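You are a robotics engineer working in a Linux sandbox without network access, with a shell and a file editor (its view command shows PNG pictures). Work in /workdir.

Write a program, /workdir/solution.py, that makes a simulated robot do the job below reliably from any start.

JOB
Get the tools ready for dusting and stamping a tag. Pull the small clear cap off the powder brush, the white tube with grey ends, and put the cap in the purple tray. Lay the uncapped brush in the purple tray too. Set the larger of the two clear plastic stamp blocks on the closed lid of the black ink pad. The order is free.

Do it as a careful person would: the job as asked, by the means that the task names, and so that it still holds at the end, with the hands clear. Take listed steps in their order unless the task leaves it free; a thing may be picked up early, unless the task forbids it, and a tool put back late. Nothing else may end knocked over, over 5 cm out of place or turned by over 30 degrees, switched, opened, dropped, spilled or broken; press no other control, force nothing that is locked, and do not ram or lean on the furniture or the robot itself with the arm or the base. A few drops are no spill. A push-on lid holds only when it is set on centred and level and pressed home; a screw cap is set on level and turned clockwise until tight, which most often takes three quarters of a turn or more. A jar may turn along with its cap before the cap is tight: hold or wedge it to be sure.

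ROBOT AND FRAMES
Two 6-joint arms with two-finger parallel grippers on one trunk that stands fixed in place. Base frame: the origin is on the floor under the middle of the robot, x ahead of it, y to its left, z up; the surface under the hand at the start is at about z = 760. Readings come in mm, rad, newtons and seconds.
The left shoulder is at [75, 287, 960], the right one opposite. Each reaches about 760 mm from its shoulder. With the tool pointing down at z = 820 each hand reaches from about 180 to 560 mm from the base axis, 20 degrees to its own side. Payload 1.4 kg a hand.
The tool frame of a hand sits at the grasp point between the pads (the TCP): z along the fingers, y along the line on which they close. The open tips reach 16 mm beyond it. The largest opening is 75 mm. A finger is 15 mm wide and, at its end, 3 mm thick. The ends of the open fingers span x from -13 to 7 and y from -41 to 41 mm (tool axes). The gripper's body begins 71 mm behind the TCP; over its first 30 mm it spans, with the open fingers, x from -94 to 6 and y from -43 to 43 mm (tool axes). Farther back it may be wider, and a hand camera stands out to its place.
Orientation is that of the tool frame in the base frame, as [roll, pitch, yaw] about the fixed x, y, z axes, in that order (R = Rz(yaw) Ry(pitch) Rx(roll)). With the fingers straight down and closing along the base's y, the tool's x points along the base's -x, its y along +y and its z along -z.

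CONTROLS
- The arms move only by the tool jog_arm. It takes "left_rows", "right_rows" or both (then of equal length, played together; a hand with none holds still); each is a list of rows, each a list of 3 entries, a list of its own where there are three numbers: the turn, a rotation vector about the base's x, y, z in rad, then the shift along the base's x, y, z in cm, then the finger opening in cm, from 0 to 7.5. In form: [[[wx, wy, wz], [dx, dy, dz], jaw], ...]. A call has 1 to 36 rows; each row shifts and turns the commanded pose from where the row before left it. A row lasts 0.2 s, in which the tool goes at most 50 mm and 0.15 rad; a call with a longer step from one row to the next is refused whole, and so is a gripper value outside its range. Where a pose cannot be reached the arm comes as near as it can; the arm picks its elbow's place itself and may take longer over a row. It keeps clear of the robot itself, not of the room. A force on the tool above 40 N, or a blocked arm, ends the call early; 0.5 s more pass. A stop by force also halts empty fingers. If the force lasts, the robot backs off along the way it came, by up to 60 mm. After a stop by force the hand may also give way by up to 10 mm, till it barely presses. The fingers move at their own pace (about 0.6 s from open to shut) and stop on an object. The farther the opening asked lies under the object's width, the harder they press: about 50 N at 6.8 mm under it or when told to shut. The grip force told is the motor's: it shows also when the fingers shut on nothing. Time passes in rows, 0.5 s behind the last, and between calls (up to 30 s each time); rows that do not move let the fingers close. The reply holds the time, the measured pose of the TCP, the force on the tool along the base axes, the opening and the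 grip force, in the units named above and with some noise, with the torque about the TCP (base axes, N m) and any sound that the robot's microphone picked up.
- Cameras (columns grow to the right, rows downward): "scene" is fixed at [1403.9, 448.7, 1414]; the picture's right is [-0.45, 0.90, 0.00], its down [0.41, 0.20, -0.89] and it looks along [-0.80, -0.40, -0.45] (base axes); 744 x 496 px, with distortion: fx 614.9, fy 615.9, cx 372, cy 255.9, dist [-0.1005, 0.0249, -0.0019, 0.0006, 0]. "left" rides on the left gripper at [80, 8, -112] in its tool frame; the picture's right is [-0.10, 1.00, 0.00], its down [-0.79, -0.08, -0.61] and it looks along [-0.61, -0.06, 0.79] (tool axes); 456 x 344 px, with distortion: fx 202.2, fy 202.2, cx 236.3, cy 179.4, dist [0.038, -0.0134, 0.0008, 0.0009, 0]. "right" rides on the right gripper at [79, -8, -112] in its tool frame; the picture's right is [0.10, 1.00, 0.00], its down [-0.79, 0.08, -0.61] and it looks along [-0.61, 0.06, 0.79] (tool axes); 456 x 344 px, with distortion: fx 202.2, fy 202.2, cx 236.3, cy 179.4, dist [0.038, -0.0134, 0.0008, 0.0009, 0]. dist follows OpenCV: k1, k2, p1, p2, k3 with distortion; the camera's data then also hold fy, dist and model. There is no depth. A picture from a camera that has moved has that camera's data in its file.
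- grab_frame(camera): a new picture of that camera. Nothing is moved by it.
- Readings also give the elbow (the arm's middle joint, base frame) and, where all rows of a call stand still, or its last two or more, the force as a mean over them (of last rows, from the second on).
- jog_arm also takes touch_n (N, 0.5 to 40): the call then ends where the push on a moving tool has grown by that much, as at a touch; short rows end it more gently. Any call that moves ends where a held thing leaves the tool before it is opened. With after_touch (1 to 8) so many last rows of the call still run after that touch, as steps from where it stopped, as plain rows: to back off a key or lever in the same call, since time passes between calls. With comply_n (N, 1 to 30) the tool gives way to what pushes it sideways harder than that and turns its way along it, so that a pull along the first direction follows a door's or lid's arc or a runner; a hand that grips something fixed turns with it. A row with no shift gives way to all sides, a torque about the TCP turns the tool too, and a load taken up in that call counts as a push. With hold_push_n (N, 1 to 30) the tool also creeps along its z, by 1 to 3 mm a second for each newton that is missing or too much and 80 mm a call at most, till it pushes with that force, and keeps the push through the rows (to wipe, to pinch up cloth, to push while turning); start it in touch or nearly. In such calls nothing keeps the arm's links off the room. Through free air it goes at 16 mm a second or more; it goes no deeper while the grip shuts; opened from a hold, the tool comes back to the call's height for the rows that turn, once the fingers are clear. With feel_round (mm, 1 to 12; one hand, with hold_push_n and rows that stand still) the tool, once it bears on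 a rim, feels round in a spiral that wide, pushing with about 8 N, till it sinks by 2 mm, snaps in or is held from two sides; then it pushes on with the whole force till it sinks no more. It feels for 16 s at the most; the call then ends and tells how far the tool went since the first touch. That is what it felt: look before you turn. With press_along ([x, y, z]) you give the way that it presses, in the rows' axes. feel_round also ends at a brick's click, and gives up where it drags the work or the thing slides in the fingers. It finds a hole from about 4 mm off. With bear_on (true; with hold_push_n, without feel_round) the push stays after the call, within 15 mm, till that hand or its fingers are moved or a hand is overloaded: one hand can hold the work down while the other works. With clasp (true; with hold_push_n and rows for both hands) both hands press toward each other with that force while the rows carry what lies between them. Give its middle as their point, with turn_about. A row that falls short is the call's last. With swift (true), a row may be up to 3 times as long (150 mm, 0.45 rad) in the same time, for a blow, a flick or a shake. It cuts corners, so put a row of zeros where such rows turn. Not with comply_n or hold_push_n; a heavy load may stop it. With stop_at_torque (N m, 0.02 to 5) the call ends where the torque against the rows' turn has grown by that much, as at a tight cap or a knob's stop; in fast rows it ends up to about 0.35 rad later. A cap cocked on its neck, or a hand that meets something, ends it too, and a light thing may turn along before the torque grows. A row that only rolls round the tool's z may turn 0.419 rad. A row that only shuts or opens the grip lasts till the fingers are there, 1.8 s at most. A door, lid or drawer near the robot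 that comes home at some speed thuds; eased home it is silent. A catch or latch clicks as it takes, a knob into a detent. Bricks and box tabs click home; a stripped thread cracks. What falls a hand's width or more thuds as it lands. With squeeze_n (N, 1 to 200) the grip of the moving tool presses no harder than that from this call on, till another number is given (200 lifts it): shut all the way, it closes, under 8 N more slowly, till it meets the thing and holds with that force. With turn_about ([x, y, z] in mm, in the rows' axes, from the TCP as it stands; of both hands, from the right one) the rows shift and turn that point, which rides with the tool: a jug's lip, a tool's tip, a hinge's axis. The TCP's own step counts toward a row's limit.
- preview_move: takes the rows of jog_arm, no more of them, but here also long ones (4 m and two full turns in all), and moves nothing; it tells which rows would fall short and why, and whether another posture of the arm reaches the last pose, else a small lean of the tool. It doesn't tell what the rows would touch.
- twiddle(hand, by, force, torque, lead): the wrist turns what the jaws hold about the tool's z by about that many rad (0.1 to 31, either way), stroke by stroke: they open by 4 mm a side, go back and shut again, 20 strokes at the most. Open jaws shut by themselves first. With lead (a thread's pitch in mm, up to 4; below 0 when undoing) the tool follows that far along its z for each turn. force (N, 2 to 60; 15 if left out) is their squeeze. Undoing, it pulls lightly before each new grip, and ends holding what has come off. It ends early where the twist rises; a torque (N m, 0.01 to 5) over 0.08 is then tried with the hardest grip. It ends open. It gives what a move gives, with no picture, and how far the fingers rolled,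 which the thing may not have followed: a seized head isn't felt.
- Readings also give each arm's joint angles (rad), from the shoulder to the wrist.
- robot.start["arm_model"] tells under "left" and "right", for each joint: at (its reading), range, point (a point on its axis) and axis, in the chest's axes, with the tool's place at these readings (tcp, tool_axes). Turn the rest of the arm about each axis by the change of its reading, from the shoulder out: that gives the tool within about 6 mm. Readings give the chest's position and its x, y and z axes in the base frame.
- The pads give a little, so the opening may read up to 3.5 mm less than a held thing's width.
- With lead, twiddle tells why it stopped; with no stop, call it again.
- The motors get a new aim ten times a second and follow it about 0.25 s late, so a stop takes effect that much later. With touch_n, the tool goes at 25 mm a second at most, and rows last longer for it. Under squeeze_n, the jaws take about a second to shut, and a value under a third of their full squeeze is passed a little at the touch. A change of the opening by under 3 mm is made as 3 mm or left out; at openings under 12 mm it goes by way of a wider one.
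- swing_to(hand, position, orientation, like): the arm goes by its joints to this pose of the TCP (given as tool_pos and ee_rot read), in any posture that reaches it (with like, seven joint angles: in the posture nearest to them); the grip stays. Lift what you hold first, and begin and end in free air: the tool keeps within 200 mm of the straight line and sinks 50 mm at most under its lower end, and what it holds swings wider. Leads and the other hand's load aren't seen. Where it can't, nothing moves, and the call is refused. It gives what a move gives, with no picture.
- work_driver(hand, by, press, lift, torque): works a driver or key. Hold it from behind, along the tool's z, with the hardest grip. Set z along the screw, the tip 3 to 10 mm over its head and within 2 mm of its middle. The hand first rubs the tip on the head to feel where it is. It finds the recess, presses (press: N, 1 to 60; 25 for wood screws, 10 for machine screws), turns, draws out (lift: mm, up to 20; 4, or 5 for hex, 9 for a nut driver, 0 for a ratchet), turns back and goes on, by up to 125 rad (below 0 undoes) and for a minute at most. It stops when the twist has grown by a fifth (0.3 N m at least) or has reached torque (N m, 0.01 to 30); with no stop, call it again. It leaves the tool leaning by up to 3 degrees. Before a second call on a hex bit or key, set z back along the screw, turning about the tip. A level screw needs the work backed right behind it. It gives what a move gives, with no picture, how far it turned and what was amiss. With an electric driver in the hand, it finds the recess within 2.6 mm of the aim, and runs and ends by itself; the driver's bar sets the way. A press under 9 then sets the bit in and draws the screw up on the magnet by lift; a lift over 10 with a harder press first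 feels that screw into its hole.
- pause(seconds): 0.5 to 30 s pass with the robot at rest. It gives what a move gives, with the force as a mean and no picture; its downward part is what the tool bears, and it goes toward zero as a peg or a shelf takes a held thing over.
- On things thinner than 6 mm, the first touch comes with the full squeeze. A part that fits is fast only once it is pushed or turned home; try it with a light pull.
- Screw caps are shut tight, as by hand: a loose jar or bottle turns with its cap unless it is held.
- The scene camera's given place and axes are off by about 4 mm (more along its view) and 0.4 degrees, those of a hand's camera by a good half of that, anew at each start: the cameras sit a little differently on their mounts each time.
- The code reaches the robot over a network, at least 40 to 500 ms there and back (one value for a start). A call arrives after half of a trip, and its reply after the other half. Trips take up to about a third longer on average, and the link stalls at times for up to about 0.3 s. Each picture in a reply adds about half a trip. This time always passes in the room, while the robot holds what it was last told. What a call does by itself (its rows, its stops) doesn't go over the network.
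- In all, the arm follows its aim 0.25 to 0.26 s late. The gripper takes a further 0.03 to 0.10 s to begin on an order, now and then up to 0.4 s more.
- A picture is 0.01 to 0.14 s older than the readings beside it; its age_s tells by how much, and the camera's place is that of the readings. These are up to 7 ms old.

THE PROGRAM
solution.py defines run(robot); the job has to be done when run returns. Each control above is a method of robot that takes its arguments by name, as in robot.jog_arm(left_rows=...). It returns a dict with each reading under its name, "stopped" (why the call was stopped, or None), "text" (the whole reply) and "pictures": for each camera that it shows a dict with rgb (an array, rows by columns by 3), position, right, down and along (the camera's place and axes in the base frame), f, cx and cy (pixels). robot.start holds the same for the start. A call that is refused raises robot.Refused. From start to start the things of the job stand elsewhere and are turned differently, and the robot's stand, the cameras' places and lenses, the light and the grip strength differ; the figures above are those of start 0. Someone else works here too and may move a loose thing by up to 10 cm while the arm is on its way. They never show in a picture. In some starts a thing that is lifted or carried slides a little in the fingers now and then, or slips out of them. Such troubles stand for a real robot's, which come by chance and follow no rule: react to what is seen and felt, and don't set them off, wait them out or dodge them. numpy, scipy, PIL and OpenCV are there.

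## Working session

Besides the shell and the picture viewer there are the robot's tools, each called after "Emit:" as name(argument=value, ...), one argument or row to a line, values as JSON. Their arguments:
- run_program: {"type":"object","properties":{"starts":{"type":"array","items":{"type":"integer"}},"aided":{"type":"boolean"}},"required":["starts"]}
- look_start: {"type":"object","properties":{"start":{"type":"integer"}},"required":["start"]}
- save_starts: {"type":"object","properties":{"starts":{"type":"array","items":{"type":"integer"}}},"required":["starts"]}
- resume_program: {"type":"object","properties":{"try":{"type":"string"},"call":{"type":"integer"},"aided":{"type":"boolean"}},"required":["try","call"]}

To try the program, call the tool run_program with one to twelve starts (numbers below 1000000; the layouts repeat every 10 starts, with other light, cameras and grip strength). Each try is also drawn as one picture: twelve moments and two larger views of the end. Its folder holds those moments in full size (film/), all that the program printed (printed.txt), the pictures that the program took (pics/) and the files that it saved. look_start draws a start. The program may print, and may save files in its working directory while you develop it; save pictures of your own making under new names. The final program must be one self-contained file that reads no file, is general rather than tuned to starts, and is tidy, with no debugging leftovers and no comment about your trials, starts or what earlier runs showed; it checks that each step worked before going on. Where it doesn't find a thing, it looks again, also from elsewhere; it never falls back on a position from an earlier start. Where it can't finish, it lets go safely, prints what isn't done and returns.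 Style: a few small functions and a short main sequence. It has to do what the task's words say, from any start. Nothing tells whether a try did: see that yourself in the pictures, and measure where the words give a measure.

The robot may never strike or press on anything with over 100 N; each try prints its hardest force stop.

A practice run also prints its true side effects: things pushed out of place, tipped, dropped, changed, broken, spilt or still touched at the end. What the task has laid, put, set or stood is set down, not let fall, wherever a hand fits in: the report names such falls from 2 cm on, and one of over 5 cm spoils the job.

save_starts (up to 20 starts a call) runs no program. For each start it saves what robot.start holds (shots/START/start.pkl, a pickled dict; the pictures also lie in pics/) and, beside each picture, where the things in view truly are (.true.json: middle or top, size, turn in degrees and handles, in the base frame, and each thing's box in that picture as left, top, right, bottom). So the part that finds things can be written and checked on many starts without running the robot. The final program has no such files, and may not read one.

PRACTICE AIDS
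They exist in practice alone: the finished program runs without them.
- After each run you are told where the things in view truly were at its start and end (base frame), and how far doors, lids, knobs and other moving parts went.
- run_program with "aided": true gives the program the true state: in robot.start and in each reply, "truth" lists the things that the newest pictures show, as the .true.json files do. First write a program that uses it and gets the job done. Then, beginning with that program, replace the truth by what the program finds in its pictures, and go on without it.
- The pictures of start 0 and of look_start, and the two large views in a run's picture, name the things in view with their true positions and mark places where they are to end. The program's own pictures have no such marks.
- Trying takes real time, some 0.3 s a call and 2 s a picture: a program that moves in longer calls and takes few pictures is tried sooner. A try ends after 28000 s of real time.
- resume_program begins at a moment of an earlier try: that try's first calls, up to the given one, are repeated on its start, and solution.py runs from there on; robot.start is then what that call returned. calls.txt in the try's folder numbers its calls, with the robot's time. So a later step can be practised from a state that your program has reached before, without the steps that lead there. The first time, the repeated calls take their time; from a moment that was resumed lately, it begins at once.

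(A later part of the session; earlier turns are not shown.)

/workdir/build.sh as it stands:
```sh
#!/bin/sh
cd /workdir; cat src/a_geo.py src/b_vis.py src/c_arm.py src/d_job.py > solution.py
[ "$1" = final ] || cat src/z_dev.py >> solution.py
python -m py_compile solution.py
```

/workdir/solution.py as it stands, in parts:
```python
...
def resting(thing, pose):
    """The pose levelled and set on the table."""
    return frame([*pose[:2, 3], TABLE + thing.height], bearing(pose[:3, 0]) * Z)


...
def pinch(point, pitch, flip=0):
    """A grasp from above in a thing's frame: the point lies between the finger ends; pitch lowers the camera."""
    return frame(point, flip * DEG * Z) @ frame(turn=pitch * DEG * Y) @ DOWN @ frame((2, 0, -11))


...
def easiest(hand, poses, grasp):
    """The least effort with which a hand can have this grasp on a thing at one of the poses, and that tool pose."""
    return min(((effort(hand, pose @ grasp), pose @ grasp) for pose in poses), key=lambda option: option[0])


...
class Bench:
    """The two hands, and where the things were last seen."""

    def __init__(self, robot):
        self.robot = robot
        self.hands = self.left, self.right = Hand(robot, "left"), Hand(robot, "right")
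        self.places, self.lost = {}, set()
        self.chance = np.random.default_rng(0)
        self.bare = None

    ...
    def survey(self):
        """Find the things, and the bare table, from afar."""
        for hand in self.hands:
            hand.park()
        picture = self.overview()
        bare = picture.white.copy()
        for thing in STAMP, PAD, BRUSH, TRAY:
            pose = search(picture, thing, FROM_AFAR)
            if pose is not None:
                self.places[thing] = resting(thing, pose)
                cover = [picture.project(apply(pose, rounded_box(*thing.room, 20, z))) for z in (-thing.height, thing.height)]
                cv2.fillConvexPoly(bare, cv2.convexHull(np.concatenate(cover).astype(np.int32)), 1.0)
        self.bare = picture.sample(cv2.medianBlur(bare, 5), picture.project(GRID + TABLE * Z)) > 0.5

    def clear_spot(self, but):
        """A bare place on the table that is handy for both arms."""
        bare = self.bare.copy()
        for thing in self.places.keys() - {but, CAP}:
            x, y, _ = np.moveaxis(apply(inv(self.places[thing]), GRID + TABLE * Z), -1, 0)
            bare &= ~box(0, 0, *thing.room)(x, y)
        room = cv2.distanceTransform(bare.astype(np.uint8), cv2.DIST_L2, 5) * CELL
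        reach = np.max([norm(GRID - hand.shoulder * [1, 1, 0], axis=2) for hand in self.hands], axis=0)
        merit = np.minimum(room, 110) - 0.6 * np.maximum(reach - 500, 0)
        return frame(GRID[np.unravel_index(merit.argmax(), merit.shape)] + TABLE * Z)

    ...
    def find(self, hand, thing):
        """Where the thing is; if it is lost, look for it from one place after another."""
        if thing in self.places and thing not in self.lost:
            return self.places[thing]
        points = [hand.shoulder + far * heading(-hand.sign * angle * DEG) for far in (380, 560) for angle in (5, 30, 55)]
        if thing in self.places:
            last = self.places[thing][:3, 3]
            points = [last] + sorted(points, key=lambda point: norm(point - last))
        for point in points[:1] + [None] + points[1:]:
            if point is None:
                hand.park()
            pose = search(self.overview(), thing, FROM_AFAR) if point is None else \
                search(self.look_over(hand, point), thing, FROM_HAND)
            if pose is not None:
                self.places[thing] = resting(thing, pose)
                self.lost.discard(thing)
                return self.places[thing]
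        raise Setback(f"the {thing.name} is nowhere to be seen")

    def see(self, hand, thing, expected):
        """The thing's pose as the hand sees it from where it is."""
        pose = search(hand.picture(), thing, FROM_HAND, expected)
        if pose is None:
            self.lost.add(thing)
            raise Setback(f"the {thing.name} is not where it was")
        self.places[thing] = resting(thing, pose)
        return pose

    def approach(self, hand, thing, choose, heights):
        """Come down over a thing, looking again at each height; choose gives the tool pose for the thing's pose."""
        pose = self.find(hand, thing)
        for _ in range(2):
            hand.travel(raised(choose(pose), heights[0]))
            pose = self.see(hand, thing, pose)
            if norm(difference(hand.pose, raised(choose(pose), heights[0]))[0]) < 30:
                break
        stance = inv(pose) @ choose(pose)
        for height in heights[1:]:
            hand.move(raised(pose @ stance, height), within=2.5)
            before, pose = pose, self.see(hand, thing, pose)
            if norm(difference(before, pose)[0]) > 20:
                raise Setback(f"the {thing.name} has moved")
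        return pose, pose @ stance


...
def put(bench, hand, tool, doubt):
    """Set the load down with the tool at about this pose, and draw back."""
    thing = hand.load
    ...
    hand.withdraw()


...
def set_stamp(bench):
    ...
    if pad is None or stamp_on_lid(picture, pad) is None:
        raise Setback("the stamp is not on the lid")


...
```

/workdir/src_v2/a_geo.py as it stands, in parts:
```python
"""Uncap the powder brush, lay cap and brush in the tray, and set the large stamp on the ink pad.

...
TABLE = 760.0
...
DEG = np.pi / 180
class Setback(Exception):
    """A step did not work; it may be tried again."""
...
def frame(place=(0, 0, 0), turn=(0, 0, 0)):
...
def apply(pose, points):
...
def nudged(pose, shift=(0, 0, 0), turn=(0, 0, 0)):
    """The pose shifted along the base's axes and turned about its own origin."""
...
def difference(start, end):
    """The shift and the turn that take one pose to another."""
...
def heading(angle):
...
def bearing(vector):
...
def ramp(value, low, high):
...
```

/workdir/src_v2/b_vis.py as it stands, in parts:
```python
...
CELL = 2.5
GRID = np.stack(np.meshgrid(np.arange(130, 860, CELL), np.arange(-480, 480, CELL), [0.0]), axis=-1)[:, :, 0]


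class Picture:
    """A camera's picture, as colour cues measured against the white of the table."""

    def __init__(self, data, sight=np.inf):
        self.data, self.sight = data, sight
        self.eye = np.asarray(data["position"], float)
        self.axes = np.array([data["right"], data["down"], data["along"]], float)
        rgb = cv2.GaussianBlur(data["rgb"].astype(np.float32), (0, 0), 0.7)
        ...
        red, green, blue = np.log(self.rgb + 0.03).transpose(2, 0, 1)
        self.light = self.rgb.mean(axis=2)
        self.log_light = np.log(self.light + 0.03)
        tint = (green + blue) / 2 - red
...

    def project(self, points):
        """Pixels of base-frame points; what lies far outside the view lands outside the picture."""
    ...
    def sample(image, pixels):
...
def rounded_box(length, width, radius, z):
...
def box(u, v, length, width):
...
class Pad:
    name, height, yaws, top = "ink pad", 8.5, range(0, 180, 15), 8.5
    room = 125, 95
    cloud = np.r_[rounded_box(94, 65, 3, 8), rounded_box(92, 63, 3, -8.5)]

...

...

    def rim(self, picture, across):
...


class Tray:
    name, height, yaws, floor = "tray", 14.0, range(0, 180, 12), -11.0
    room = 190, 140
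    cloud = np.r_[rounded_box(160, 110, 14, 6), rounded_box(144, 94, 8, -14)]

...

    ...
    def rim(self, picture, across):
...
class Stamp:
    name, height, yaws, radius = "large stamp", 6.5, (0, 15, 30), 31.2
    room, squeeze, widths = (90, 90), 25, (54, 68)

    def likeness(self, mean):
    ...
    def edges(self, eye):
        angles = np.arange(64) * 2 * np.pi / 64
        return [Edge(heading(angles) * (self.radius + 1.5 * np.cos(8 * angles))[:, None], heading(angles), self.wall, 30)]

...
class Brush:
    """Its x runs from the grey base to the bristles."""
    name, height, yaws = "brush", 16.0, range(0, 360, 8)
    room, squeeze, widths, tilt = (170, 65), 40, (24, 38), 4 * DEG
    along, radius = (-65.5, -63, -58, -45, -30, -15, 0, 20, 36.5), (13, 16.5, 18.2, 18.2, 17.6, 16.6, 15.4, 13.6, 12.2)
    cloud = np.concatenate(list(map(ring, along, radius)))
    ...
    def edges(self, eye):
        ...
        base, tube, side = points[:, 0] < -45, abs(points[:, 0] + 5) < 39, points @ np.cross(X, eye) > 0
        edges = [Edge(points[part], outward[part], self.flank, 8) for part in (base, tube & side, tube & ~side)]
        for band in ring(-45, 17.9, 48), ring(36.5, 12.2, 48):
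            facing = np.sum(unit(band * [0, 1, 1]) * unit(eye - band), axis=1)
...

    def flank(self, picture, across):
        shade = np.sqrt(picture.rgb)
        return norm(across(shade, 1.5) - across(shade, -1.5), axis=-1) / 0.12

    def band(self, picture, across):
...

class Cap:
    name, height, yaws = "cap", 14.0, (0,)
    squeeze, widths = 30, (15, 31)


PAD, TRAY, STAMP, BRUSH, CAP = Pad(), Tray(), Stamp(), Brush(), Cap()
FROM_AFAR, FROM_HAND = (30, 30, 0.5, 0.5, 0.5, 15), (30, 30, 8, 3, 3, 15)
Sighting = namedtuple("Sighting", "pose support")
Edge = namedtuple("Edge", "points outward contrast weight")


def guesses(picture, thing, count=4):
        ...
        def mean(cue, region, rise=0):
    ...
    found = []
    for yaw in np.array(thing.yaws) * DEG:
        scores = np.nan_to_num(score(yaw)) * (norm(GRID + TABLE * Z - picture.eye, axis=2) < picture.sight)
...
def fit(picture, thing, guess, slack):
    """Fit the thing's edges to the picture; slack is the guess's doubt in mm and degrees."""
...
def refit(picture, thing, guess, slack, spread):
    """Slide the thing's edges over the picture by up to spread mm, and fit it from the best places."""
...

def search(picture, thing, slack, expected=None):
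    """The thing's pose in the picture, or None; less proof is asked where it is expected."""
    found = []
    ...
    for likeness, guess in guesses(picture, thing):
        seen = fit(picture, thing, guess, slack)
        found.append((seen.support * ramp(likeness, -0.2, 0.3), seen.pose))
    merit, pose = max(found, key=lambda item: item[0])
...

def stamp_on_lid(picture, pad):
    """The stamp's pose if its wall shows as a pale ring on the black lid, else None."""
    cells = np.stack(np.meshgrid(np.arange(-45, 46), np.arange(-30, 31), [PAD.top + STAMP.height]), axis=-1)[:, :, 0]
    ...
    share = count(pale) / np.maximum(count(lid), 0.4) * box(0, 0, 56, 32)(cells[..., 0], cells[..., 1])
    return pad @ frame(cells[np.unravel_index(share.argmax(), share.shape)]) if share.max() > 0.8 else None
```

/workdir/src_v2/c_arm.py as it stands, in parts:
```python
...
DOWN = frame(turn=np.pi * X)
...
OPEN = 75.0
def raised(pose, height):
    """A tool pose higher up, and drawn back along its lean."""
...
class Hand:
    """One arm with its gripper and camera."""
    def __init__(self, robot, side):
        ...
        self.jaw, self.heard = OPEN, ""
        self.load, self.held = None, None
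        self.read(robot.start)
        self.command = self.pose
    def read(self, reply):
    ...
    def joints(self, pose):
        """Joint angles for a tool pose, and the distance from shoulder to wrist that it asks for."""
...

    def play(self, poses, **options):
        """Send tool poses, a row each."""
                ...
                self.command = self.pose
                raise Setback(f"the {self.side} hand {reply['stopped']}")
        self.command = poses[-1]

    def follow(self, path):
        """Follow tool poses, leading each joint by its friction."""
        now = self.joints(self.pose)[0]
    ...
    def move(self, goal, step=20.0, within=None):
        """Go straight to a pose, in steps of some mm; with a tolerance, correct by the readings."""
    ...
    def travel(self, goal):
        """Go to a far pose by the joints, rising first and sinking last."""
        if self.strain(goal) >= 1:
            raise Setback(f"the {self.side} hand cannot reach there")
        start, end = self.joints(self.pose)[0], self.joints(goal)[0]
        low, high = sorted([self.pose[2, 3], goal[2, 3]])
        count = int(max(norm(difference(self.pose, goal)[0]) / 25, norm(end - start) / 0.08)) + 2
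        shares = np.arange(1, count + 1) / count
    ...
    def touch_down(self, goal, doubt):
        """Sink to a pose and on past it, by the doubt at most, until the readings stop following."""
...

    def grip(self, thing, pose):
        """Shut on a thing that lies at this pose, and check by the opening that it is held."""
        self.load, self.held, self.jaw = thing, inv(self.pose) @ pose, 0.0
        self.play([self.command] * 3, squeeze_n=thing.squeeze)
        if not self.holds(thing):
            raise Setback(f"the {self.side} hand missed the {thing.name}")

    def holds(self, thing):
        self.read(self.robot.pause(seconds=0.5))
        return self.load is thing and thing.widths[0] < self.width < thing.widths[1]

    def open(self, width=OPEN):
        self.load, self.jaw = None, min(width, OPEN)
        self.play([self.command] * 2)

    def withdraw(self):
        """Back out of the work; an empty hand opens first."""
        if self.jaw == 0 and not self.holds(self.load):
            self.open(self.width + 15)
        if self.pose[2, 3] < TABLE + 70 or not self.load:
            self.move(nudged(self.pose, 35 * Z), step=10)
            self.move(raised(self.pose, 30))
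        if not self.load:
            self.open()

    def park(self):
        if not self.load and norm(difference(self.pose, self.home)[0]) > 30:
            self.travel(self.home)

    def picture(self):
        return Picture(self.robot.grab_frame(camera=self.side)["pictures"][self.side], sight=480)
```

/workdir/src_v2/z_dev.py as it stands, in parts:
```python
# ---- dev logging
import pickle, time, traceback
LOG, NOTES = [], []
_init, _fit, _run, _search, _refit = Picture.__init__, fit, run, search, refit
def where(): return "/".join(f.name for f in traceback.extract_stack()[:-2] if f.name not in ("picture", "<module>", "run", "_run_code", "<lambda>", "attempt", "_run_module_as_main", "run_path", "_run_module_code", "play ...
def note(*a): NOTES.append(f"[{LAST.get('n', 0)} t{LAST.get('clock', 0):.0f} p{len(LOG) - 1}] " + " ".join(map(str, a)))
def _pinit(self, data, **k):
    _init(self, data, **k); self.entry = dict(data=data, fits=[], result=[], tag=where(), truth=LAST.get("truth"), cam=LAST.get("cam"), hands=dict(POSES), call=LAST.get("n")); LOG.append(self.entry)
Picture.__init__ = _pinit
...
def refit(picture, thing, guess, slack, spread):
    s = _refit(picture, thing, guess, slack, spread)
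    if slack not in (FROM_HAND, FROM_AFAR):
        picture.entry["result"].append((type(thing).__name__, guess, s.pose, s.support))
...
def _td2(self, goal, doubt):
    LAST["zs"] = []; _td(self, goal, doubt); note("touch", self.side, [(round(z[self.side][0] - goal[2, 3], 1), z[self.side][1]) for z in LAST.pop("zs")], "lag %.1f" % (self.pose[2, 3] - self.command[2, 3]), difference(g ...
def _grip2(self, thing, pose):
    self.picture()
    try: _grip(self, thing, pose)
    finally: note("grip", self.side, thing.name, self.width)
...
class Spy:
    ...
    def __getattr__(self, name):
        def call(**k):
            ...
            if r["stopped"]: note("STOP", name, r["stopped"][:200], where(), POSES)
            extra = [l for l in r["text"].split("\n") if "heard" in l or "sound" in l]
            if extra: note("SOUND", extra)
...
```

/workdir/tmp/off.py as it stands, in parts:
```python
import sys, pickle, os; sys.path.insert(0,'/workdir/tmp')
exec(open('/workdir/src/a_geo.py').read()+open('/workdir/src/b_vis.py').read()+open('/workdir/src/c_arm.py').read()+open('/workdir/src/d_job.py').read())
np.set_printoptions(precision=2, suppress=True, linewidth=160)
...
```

```bash
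cd /workdir && python - <<'E'
s=open('src/b_vis.py').read()
def rep(a,b):
    global s
    assert s.count(a)==1,(a,s.count(a)); s=s.replace(a,b)
rep('''    def __init__(self, data, sight=np.inf):
        self.data, self.sight = data, sight
''','''    def __init__(self, data, sight=np.inf, slack=FROM_AFAR):
        self.data, self.sight, self.slack = data, sight, slack
''')
rep('''axis=-1)[:, :, 0]


class Picture:''','''axis=-1)[:, :, 0]

# Doubt about a pose: mm along and degrees about the base's x, y and z.
FROM_AFAR, FROM_HAND, SEEN_BEFORE = (30, 30, 0.5, 0.5, 0.5, 15), (30, 30, 8, 3, 3, 15), (10, 10, 3, 1.5, 1.5, 4)
IN_HAND, IN_AIR = (6, 6, 4, 4, 4, 4), (15, 15, 15, 4, 4, 4)
Sighting = namedtuple("Sighting", "pose support")
Edge = namedtuple("Edge", "points outward contrast weight")


class Picture:''')
rep('''FROM_AFAR, FROM_HAND = (30, 30, 0.5, 0.5, 0.5, 15), (30, 30, 8, 3, 3, 15)
Sighting = namedtuple("Sighting", "pose support")
Edge = namedtuple("Edge", "points outward contrast weight")
''','')
rep('''    name, height, yaws, top = "ink pad", 8.5, range(0, 180, 15), 8.5
    room = 125, 95
''','''    name, height, period, room, top = "ink pad", 8.5, 180, (125, 95), 8.5
''')
rep('''    name, height, yaws, floor = "tray", 14.0, range(0, 180, 12), -11.0
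    room = 190, 140
''','''    name, height, period, room, floor = "tray", 14.0, 180, (190, 140), -11.0
''')
rep('''    name, height, yaws, radius = "large stamp", 6.5, (0, 15, 30), 31.2
    room, squeeze, widths = (90, 90), 25, (54, 68)
''','''    """Its wall has eight scallops; its y runs through two of the hollows."""
    name, height, period, room, radius = "large stamp", 6.5, 45, (90, 90), 31.2
    tilt, opening, squeeze, widths = 0, 75, 25, (54, 68)
''')
rep("self.radius + 1.5 * np.cos","self.radius - 1.5 * np.cos")
rep('''    name, height, yaws = "brush", 16.0, range(0, 360, 8)
    room, squeeze, widths, tilt = (170, 65), 40, (24, 38), 4 * DEG
''','''    name, height, period, room = "brush", 16.0, 360, (170, 65)
    tilt, opening, squeeze, widths = 4 * DEG, 58, 40, (24, 38)
''')
rep('''        edges = [Edge(points[part], outward[part], self.flank, 8) for part in (base, tube & side, tube & ~side)]
''','''        parts = (base, self.outline), (tube & side, self.flank), (tube & ~side, self.flank)
        edges = [Edge(points[part], outward[part], contrast, 8) for part, contrast in parts]
''')
rep('''    def flank(self, picture, across):
        shade = np.sqrt(picture.rgb)
        return norm(across(shade, 1.5) - across(shade, -1.5), axis=-1) / 0.12
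''','''    def outline(self, picture, across):
        return norm(across(picture.shade, 1.5) - across(picture.shade, -1.5), axis=-1) / 0.12

    flank = outline
''')
rep('''        self.light = self.rgb.mean(axis=2)
''','''        self.shade, self.light = np.sqrt(self.rgb), self.rgb.mean(axis=2)
''')
rep('''class Cap:
    name, height, yaws = "cap", 14.0, (0,)
    squeeze, widths = 30, (15, 31)
''','''class OfferedBrush(Brush):
    """The brush as the other hand sees it, in front of the dark fingers that hold it."""

    def flank(self, picture, across):
        return (across(picture.shade, -1.5) - across(picture.shade, 1.5)).mean(axis=-1) / 0.07


class Cap:
    name, height, period, room = "cap", 14.0, 15, (50, 50)
    tilt, opening, squeeze, widths = 0, 58, 30, (15, 31)
''')
rep("for yaw in np.array(thing.yaws) * DEG:","for yaw in np.arange(0, thing.period, 8 if thing is BRUSH else 15) * DEG:")
rep('''def search(picture, thing, slack, expected=None):''','''def search(picture, thing, expected=None, slack=FROM_HAND):''')
rep('''        seen = fit(picture, thing, guess, slack)
        found.append((seen.support * ramp''','''        seen = fit(picture, thing, guess, picture.slack)
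        found.append((seen.support * ramp''')
open('src/b_vis.py','w').write(s)

s=open('src/c_arm.py').read()
rep('''        self.load, self.held = None, None
''','''        self.load, self.held, self.barred = None, None, []
''')
rep('''    def play(self, poses''','''    def refuse(self, pose):
        """Give up a pose that the arm cannot take, and remember it."""
        self.barred.append(pose)
        raise Setback(f"the {self.side} hand cannot reach there")

    def play(self, poses''')
rep('''                raise Setback(f"the {self.side} hand {reply['stopped']}")
''','''                raise Setback(f"the {self.side} hand {reply['stopped']}")
            if "out of reach" in reply["text"]:
                self.command = self.pose
                self.refuse(poses[-1])
''')
rep('''        """Go to a far pose by the joints, rising first and sinking last."""
        if self.strain(goal) >= 1:
            raise Setback(f"the {self.side} hand cannot reach there")
''','''        """Go to a far pose by the joints, without sagging on the way."""
        if self.strain(goal) >= 1:
            self.refuse(goal)
''')
rep('''        low, high = sorted([self.pose[2, 3], goal[2, 3]])
''','')
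i=s.index('    def grip(self')
s=s[:i]+'''    def grip(self, thing, pose):
        """Shut on a thing that lies at this pose, and check by the opening that it is held."""
        self.load, self.held, self.jaw = thing, inv(self.pose) @ pose, 0.0
        self.play([self.command] * 3, squeeze_n=thing.squeeze)
        if not self.holds():
            raise Setback(f"the {self.side} hand missed the {thing.name}")

    def holds(self):
        self.read(self.robot.pause(seconds=0.5))
        return self.load.widths[0] < self.width < self.load.widths[1]

    def open(self, width=OPEN):
        self.load, self.jaw = None, min(width, OPEN)
        self.play([self.command] * 2)

    def withdraw(self):
        """Rise clear of the table, if the hand is down there."""
        if self.pose[2, 3] < TABLE + 70:
            self.move(nudged(self.pose, 35 * Z), step=10, within=8)
            self.move(raised(self.pose, 30))

    def park(self):
        self.withdraw()
        if not self.load:
            self.jaw = OPEN
        if norm(difference(self.pose, self.home)[0]) > 30:
            self.travel(self.home)

    def picture(self):
        return Picture(self.robot.grab_frame(camera=self.side)["pictures"][self.side], 480, FROM_HAND)
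'''
open('src/c_arm.py','w').write(s)
E
cat > src/d_job.py <<'E'


# ---------------------------------------------------------------- planning

def resting(thing, pose):
    """The pose levelled and set on the table."""
    return frame([*pose[:2, 3], TABLE + thing.height], bearing(pose[:3, 0]) * Z)


def unrolled(pose, across):
    """The same axis of a round thing, with its y as near to a direction as can be."""
    return pose @ frame(turn=np.arctan2(across @ pose[:3, 2], across @ pose[:3, 1]) * X)


def spun(poses, axis, degrees):
    return [pose @ frame(turn=angle * DEG * axis) for pose in poses for angle in degrees]


def alike(thing, poses):
    """All the poses in which a thing would look and lie the same."""
    return spun(poses, X, range(-36, 37, 6)) if thing is BRUSH else spun(poses, Z, range(0, 360, thing.period))


def lying(thing, place, degrees):
    """The poses of a thing at rest on a place, turned by these angles."""
    return [pose @ frame(thing.height * Z, thing.tilt * Y) for pose in spun([place], Z, degrees)]


def pinch(point, pitch, flip=0):
    """A grasp from above in a thing's frame: the point lies between the finger ends; pitch lowers the camera."""
    return frame(point, flip * DEG * Z) @ frame(turn=pitch * DEG * Y) @ DOWN @ frame((2, 0, -11))


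BEYOND_REACH, CHEST_FRONT = 100, 165
HAND_CORNERS = np.array([(95, 0, -112), (-94, 43, -71), (-94, -43, -71)])
GRASPS = {STAMP: [pinch((0, 0, 2), pitch) for pitch in (20, 30)],
          BRUSH: [pinch((-12, 0, -5), pitch, flip) for flip in (0, 180) for pitch in range(0, 36, 7)],
          CAP: [pinch((0, 0, -2), pitch) for pitch in (0, 15, 30)]}
LOOKOUTS = [pinch((70, 0, 130), 30), pinch((160, 0, 140), 45)]
CAP_ON_BRUSH, CAP_PULL = frame(54.6 * X, 90 * DEG * Y), pinch((0, 0, 1), 30)


def effort(hand, tool):
    """The cost of a tool pose: strain, nearness to the robot's chest, lean, and the turn to get there."""
    strain = max(hand.strain(tool), hand.strain(raised(tool, 70)))
    crowding = ramp(apply(tool, HAND_CORNERS)[:, 0].min(), CHEST_FRONT + 60, CHEST_FRONT + 10)
    lean, turn = 4 * tool[2, 1] ** 2 + 0.5 * tool[2, 0] ** 2, norm(difference(hand.pose, tool)[1])
    barred = any(norm(shift) < 100 and norm(twist) < 12 * DEG for shift, twist in (difference(tool, pose) for pose in hand.barred))
    return 2 * strain ** 2 + 4 * crowding ** 2 + lean + 0.02 * turn + BEYOND_REACH * (barred or strain > 0.97)


def easiest(hand, poses, grasp):
    """The least effort with which a hand can have this grasp on a thing at one of the poses, and that tool pose."""
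    return min(((effort(hand, pose @ grasp), pose @ grasp) for pose in poses), key=lambda option: option[0])


def planner(hand, thing, grasps, targets):
    """A function of the thing's pose: the least effort to carry it to a target, and the tool pose that picks it up."""
    onward = [easiest(hand, alike(thing, targets), grasp)[0] for grasp in grasps]

    def plan(pose):
        options = [easiest(hand, alike(thing, [pose]), grasp) for grasp in grasps]
        return min(((cost + later, tool) for (cost, tool), later in zip(options, onward)), key=lambda option: option[0])
    return plan


def on_lid(pad):
    return lying(STAMP, pad @ frame(PAD.top * Z), range(0, 45, 9))


def in_corners(tray):
    return [tray @ frame((u, v, TRAY.floor + CAP.height)) for u in (-50, 50) for v in (-26, 26)]


def along_tray(tray, side):
    return lying(BRUSH, tray @ frame((0, 14 * side, TRAY.floor)), (0, 180))


# ---------------------------------------------------------------- the bench

class Bench:
    """The two hands, and where the things were last seen."""

    def __init__(self, robot):
        self.robot = robot
        self.hands = self.left, self.right = Hand(robot, "left"), Hand(robot, "right")
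        self.places, self.lost = {}, set()
        self.bare, self.free_side = None, 1
        self.chance = np.random.default_rng(0)

    def note(self, thing, pose):
        """Remember where a thing is, in that one of its like poses which is nearest to the last."""
        last = self.places.get(thing, pose)
        pose = max(spun([pose], Z, range(0, 360, thing.period)), key=lambda twin: twin[:3, 0] @ last[:3, 0])
        self.places[thing] = resting(thing, pose)
        self.lost.discard(thing)
        return pose

    def miss(self, thing, why):
        self.lost.add(thing)
        raise Setback(f"the {thing.name} is {why}")

    def overview(self):
        return Picture(self.robot.grab_frame(camera="scene")["pictures"]["scene"])

    def survey(self):
        """Find the things, and the bare table, from afar."""
        picture = self.overview()
        bare = picture.white.copy()
        for thing in STAMP, PAD, BRUSH, TRAY:
            pose = search(picture, thing)
            if pose is not None:
                self.note(thing, pose)
                cover = [picture.project(apply(pose, rounded_box(*thing.room, 20, z))) for z in (-thing.height, thing.height)]
                cv2.fillConvexPoly(bare, cv2.convexHull(np.concatenate(cover).astype(np.int32)), 1.0)
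        self.bare = picture.sample(cv2.medianBlur(bare, 5), picture.project(GRID + TABLE * Z)) > 0.5

    def clear_spot(self, but):
        """A bare place on the table that is handy for both arms."""
        bare = self.bare.copy()
        for thing in self.places.keys() - {but}:
            x, y, _ = np.moveaxis(apply(inv(self.places[thing]), GRID + TABLE * Z), -1, 0)
            bare &= ~box(0, 0, *thing.room)(x, y)
        room = cv2.distanceTransform(bare.astype(np.uint8), cv2.DIST_L2, 5) * CELL
        reach = np.max([norm(GRID - hand.shoulder * [1, 1, 0], axis=2) for hand in self.hands], axis=0)
        merit = np.minimum(room, 110) - 0.6 * np.maximum(reach - 500, 0)
        return frame(GRID[np.unravel_index(merit.argmax(), merit.shape)] + TABLE * Z)

    def views(self, hand, last):
        """Pictures of the table from one place after another: from afar, over the last place, then all around."""
        hand.park()
        yield self.overview()
        points = [hand.shoulder + far * heading(-hand.sign * angle * DEG) for far in (380, 560) for angle in (5, 30, 55)]
        if last is not None:
            points = sorted(points + [last[:3, 3]], key=lambda point: norm(point - last[:3, 3]))
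        for point in points:
            ways = spun([frame([*point[:2], TABLE])], Z, self.chance.uniform(0, 360, 24))
            cost, tool = min((easiest(hand, ways, view) for view in LOOKOUTS), key=lambda option: option[0])
            if cost < BEYOND_REACH:
                hand.travel(tool)
                yield hand.picture()

    def find(self, hand, thing):
        """Where the thing is. If it is lost, look for it; from afar only a new place is believed."""
        last = self.places.get(thing)
        if last is not None and thing not in self.lost:
            return last
        for picture in self.views(hand, last):
            pose = search(picture, thing)
            if pose is not None and (picture.slack is FROM_HAND or last is None or norm(difference(last, pose)[0]) > 25):
                return resting(thing, self.note(thing, pose))
        self.miss(thing, "nowhere to be seen")

    def see(self, hand, thing, expected, slack):
        """The thing's pose as the hand sees it from where it is."""
        pose = search(hand.picture(), thing, expected, slack)
        if pose is None:
            self.miss(thing, "not where it was")
        return self.note(thing, pose)

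    def approach(self, hand, thing, choose, heights):
        """Come down over a thing, looking again at each height; choose gives the tool pose for the thing's pose."""
        pose = self.find(hand, thing)
        for _ in range(2):
            hand.travel(raised(choose(pose), heights[0]))
            pose = self.see(hand, thing, pose, FROM_HAND)
            shift, turn = difference(hand.pose, raised(choose(pose), heights[0]))
            if norm(shift) < 30 and norm(turn) < 20 * DEG:
                break
        stance = inv(pose) @ choose(pose)
        for height in heights[1:]:
            hand.move(raised(pose @ stance, height), within=2.5)
            before, pose = pose, self.see(hand, thing, pose, SEEN_BEFORE)
            if norm(difference(before, pose)[0]) > 20:
                raise Setback(f"the {thing.name} has moved")
        if hand.strain(pose @ stance) >= 1:
            hand.refuse(pose @ stance)
        return pose, pose @ stance


# ---------------------------------------------------------------- handling

def check_grip(hand):
    """Make sure that the load is still held; for the brush, measure how it lies in the fingers now."""
    if not hand.holds():
        raise Setback(f"the {hand.load.name} has slipped away")
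    if hand.load is BRUSH:
        seen = refit(hand.picture(), BRUSH, hand.pose @ hand.held, IN_HAND, 16)
        if seen.support > 0.45:
            hand.held = inv(hand.pose) @ seen.pose
        hand.held = unrolled(hand.held, Y * np.sign(hand.held[1, 1]))


def pick(bench, hand, thing, plan):
    hand.open()
    pose, tool = bench.approach(hand, thing, lambda pose: plan(pose)[1], (75, 45, 25))
    hand.jaw = thing.opening
    hand.move(nudged(tool, 22 * Z), within=1.5)
    hand.move(tool, step=8, within=2.5)
    if hand.pose[2, 3] > tool[2, 3] + 2:  # a finger is on the table: ease off
        hand.move(nudged(hand.pose, Z))
    hand.grip(thing, pose)
    hand.held[1, 3] = 0
    hand.move(nudged(hand.pose, 45 * Z), step=12)
    check_grip(hand)


def put(bench, hand, tool, doubt):
    """Set the load down with the tool at about this pose, and draw back."""
    hand.move(nudged(tool, 18 * Z), within=2)
    hand.touch_down(tool, doubt)
    bench.note(hand.load, hand.pose @ hand.held)
    hand.open(hand.width + 14)
    hand.withdraw()


def put_aside(bench, hand, later=lambda pose: 0):
    """Lay the load on bare table, turned so that the later effort is least."""
    check_grip(hand)
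    thing = hand.load
    stance = lambda pose: easiest(hand, alike(thing, [pose]), inv(hand.held))
    options = lying(thing, bench.clear_spot(thing), range(0, thing.period, 15))
    tool = stance(min(options, key=lambda pose: stance(pose)[0] + later(pose)))[1]
    hand.travel(raised(tool, 50))
    put(bench, hand, tool, 12)
    hand.park()


def fetch(bench, hand, thing, grasps, targets):
    """Get a thing into the hand, held so that it can be brought to one of the targets."""
    if hand.load is thing:
        return check_grip(hand)
    if hand.load:
        put_aside(bench, hand)
    plan = planner(hand, thing, grasps, targets)
    other = bench.left if hand is bench.right else bench.right
    if other.load is not thing and plan(bench.find(hand, thing))[0] >= BEYOND_REACH:
        spots = lying(thing, bench.clear_spot(thing), range(0, thing.period, 15))
        helpers = [(helper, planner(helper, thing, GRASPS[thing], spots)) for helper in bench.hands if not helper.load]
        helper, its_plan = min(helpers, key=lambda option: option[1](bench.places[thing])[0])
        pick(bench, helper, thing, its_plan)
    for holder in bench.hands:
        if holder.load is thing:
            put_aside(bench, holder, lambda pose: plan(pose)[0])
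    other.park()
    pick(bench, hand, thing, plan)


def deliver(bench, hand, ground, berths):
    """Set the load on or in a thing, at the handiest of its berths; gives a picture of that, and the thing's pose."""
    choose = lambda pose: easiest(hand, alike(hand.load, berths(pose)), inv(hand.held))[1]
    pose, tool = bench.approach(hand, ground, choose, (62, 38))
    put(bench, hand, tool, 6)
    picture = hand.picture()
    return picture, fit(picture, ground, pose, SEEN_BEFORE).pose


def at_cap(brush, back=0):
    """The tool pose that pinches the cap on the brush, or one some way back from it."""
    return brush @ CAP_ON_BRUSH @ CAP_PULL @ frame(-back * Z)


def offer_brush(bench):
    """Hold the brush out to the left hand, cap up, over bare table; gives its pose."""
    left, right = bench.hands
    poses = spun(spun([bench.clear_spot(BRUSH) @ frame(90 * Z)], Z, range(80, 150, 5)), Y, [-45])
    fetch(bench, right, BRUSH, GRASPS[BRUSH][:1], poses)
    brush = min(poses, key=lambda pose: norm([right.strain(pose @ inv(right.held)), left.strain(at_cap(pose)),
                                              left.strain(at_cap(pose, 80)), 0.3 * left.joints(at_cap(pose))[0][4]]))
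    right.move(nudged(right.pose, 20 * Z))
    right.travel(brush @ inv(right.held))
    check_grip(right)
    return right.pose @ right.held


def pull_cap(hand, brush):
    """Close in on the offered brush by sight, pinch its cap, and pull along the axis."""
    across = brush[:3, 1]
    for spread, back in (50, 40), (16, 15), (10, 0), (6, 0):
        seen = refit(hand.picture(), OfferedBrush(), brush, IN_AIR, spread)
        if seen.support < 0.55:
            raise Setback(f"the {hand.side} hand does not see the brush")
        brush = unrolled(seen.pose, across)
        hand.move(at_cap(brush, back), within=1.5)
    hand.grip(CAP, brush @ CAP_ON_BRUSH)
    hand.held = inv(CAP_PULL)
    hand.play([nudged(hand.command, far * brush[:3, 0]) for far in np.r_[3:25:3, 28:53:6]])
    check_grip(hand)


def regroup(bench):
    """Note what has left the fingers, and get the hands clear of the work."""
    for hand in bench.hands:
        if hand.load and not hand.holds():
            bench.note(hand.load, hand.pose @ hand.held)
            bench.lost.add(hand.load)
            hand.open(hand.width + 14)
        hand.withdraw()
        if not hand.load:
            hand.park()


# ---------------------------------------------------------------- the steps

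def set_stamp(bench):
    hand = bench.right
    fetch(bench, hand, STAMP, GRASPS[STAMP], on_lid(bench.find(hand, PAD)))
    if not stamp_on_lid(*deliver(bench, hand, PAD, on_lid)):
        bench.miss(STAMP, "not on the lid")


def uncap(bench):
    brush, hand = offer_brush(bench), bench.left
    hand.travel(nudged(at_cap(brush, 75), bench.chance.uniform(-8, 8, 3)))
    hand.heard = ""
    try:
        pull_cap(hand, brush)
    except Setback:
        if "pop" not in hand.heard:
            hand.open()
            hand.move(hand.pose @ frame(-50 * Z))
            raise


def stow_cap(bench):
    hand = bench.left
    fetch(bench, hand, CAP, GRASPS[CAP], in_corners(bench.find(hand, TRAY)))
    picture, tray = deliver(bench, hand, TRAY, in_corners)
    bench.free_side = -np.sign(apply(inv(tray), bench.places[CAP][:3, 3])[1])


def stow_brush(bench):
    hand = bench.left
    berths = lambda tray: along_tray(tray, bench.free_side)
    fetch(bench, hand, BRUSH, GRASPS[BRUSH], berths(bench.find(hand, TRAY)))
    picture, tray = deliver(bench, hand, TRAY, berths)
    brush = search(picture, BRUSH, bench.places[BRUSH])
    if brush is None or not brush_in_tray(brush, tray):
        bench.miss(BRUSH, "not in the tray")


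def free_hands(bench):
    for hand in bench.hands:
        if hand.load:
            put_aside(bench, hand)


def attempt(step, bench, aim, tries=6):
    """Take a step until it works; tells whether it did."""
    for _ in range(tries):
        try:
            regroup(bench)
            step(bench)
            return True
        except (Setback, bench.robot.Refused) as setback:
            print(f"Setback while trying to {aim}: {setback}")
    print(f"NOT DONE: {aim}")
    return False


def run(robot):
    bench = Bench(robot)
    attempt(Bench.survey, bench, "look over the table")
    attempt(set_stamp, bench, "set the large stamp on the ink pad")
    if attempt(uncap, bench, "pull the cap off the brush"):
        attempt(stow_cap, bench, "put the cap in the tray")
        attempt(stow_brush, bench, "lay the brush in the tray")
    else:
        print("NOT DONE: put the cap and the brush in the tray")
    attempt(free_hands, bench, "let go and stand clear")
E
python - <<'E'
s=open('/workdir/src/b_vis.py').read()
i=s.index('def stamp_on_lid')
t=s[i:]
t=t.replace('"""The stamp\'s pose if its wall shows as a pale ring on the black lid, else None."""','"""Whether the stamp\'s wall shows as a pale ring on the black lid."""')
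t=t.replace("    return pad @ frame(cells[np.unravel_index(share.argmax(), share.shape)]) if share.max() > 0.8 else None","    return share.max() > 0.8")
t+='''

def brush_in_tray(brush, tray):
    """Whether both ends of the brush lie inside the tray's rim."""
    ends = apply(inv(tray) @ brush, np.array([-60 * X, 50 * X]))
    return (abs(ends) < (78, 45, 20)).all()
'''
open('/workdir/src/b_vis.py','w').write(s[:i]+t)
s=open('/workdir/src/z_dev.py').read()
s=s.replace("def _pinit(self, data, **k):\n    _init(self, data, **k)","def _pinit(self, data, *a):\n    _init(self, data, *a)")
s=s.replace("def search(picture, thing, slack, expected=None):\n    r = _search(picture, thing, slack, expected)","def search(picture, thing, expected=None, slack=FROM_HAND):\n    r = _search(picture, thing, expected, slack)")
s=s.replace("if slack not in (FROM_HAND, FROM_AFAR)","if slack in (IN_HAND, IN_AIR)")
s=s.replace('''            extra = [''','''            if "out of reach" in r["text"]: note("STOP short", [l for l in r["text"].split("\\n") if "out of reach" in l], where())
            extra = [''')
s=s.replace('''    self.picture()
    try: _grip''','''    note("pregrip", self.side, "lag", difference(self.command, self.pose)[0].round(1), "strain %.2f" % self.strain(self.pose), "pitch/roll", np.degrees(np.arcsin(self.pose[2, :2])).round(), "in tool", (inv(self.pose) @ pose)[:3, 3].round(1))
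    try: _grip''')
s=s.replace('"lag %.1f" % (self.pose[2, 3] - self.command[2, 3])','"lag %.1f strain %.2f" % (self.pose[2, 3] - self.command[2, 3], self.strain(self.pose))')
s=s.replace("import pickle, time, traceback","import pickle, time, traceback\n_bit = brush_in_tray\ndef brush_in_tray(b, t): note('ends', apply(inv(t) @ b, np.array([-60 * X, 50 * X])).round().tolist()); return _bit(b, t)")
open('/workdir/src/z_dev.py','w').write(s)
E
./build.sh; cat > tmp/a.py <<'E'
exec(open('/workdir/tmp/off.py').read())
import time
T=[(607,162,84),(682,103,21),(636,232,42),(532,168,-21),(662,228,59),(540,130,162),(589,244,-159),(655,92,-116),(517,173,125),(626,128,-145)]
for x,y,a in T:
    tray=frame((x,y,774),a*DEG*Z)
    c,tool=easiest(left,alike(CAP,in_corners(tray)),CAP_PULL)
    side=-np.sign(apply(inv(tray),(tool@inv(CAP_PULL))[:3,3])[1])
    o=[]
    for sd in (side,-side):
        opts=[easiest(left,alike(BRUSH,along_tray(tray,sd)),g) for g in GRASPS[BRUSH]]
        k=np.argmin([v[0] for v in opts]); t=opts[k][1]
        o.append(f"cost {opts[k][0]:.2f} span {left.joints(t)[1]:.0f} pitch/roll {np.degrees(np.arcsin(t[2,:2])).round()}")
    print((x,y),f"cap {c:.2f} span {left.joints(tool)[1]:.0f} | brush",*o)
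E
python tmp/a.py
```

```text
(607, 162) cap 0.14 span 445 | brush cost 0.56 span 480 pitch/roll [  4. -18.] cost 0.41 span 478 pitch/roll [  4. -12.]
(682, 103) cap 0.62 span 492 | brush cost 1.38 span 484 pitch/roll [-34. -30.] cost 0.94 span 479 pitch/roll [-35. -24.]
(636, 232) cap 0.14 span 465 | brush cost 0.19 span 466 pitch/roll [-31.  -6.] cost 0.32 span 469 pitch/roll [-30. -12.]
(532, 168) cap 0.14 span 336 | brush cost 0.03 span 462 pitch/roll [-10.   0.] cost 0.02 span 460 pitch/roll [-10.   0.]
(662, 228) cap 0.14 span 459 | brush cost 0.81 span 474 pitch/roll [-28. -24.] cost 0.52 span 469 pitch/roll [-29. -18.]
(540, 130) cap 0.14 span 456 | brush cost 0.05 span 449 pitch/roll [-17.   0.] cost 0.05 span 449 pitch/roll [-17.   0.]
(589, 244) cap 0.14 span 462 | brush cost 0.09 span 456 pitch/roll [-24.   0.] cost 0.09 span 470 pitch/roll [-17.   0.]
(655, 92) cap 0.76 span 494 | brush cost 1.46 span 476 pitch/roll [-13. -36.] cost 1.03 span 472 pitch/roll [ -8. -30.]
(517, 173) cap 0.14 span 431 | brush cost 0.03 span 440 pitch/roll [-10.   0.] cost 0.03 span 458 pitch/roll [-10.   0.]
(626, 128) cap 0.14 span 444 | brush cost 0.44 span 478 pitch/roll [-38. -12.] cost 0.27 span 473 pitch/roll [-39.  -6.]
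```

```bash
cd /workdir && python - <<'E'
s=open('src/d_job.py').read()
def rep(a,b):
    global s
    assert s.count(a)==1,(a,s.count(a)); s=s.replace(a,b)
rep("pinch((-12, 0, -5)","pinch((-12, 0, -4)")
rep('''    hand.touch_down(tool, doubt)
    bench.note(hand.load, hand.pose @ hand.held)
''','''    hand.touch_down(tool, doubt)
    bench.note(hand.load, hand.pose @ hand.held)
    hand.ease_off()
''')
rep('''    if hand.pose[2, 3] > tool[2, 3] + 2:  # a finger is on the table: ease off
        hand.move(nudged(hand.pose, Z))
''','''    if hand.pose[2, 3] > tool[2, 3] + 2:
        hand.ease_off()
''')
rep('''    if other.load is not thing and plan(bench.find(hand, thing))[0] >= BEYOND_REACH:
        spots = lying(thing, bench.clear_spot(thing), range(0, thing.period, 15))
        helpers = [(helper, planner(helper, thing, GRASPS[thing], spots)) for helper in bench.hands if not helper.load]
        helper, its_plan = min(helpers, key=lambda option: option[1](bench.places[thing])[0])
        pick(bench, helper, thing, its_plan)
    for holder in bench.hands:
        if holder.load is thing:
            put_aside(bench, holder, lambda pose: plan(pose)[0])
    other.park()
    pick(bench, hand, thing, plan)
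''','''    if other.load is not thing:
        other.park()
        if plan(bench.find(hand, thing))[0] >= BEYOND_REACH:
            pick_anyhow(bench, thing)
    for holder in bench.hands:
        if holder.load is thing:
            put_aside(bench, holder, lambda pose: plan(pose)[0])
    pick(bench, hand, thing, plan)
''')
rep('''def fetch(''','''def pick_anyhow(bench, thing):
    """Pick up a thing that lies badly, with the free hand and the grasp that suit it best."""
    spots = lying(thing, bench.clear_spot(thing), range(0, thing.period, 30))
    options = [(hand, planner(hand, thing, GRASPS[thing], spots)) for hand in bench.hands if not hand.load]
    hand, plan = min(options, key=lambda option: option[1](bench.places[thing])[0])
    pick(bench, hand, thing, plan)


def fetch(''')
open('src/d_job.py','w').write(s)
s=open('src/c_arm.py').read()
rep('''    def grip(self''','''    def ease_off(self):
        """Stop pressing down; a hand that leans makes room for its lower finger."""
        self.move(nudged(self.pose, (0.5 + 6 * abs(self.pose[2, 1])) * Z))

    def grip(self''')
open('src/c_arm.py','w').write(s)
E
./build.sh
```

```text
(no output)
```

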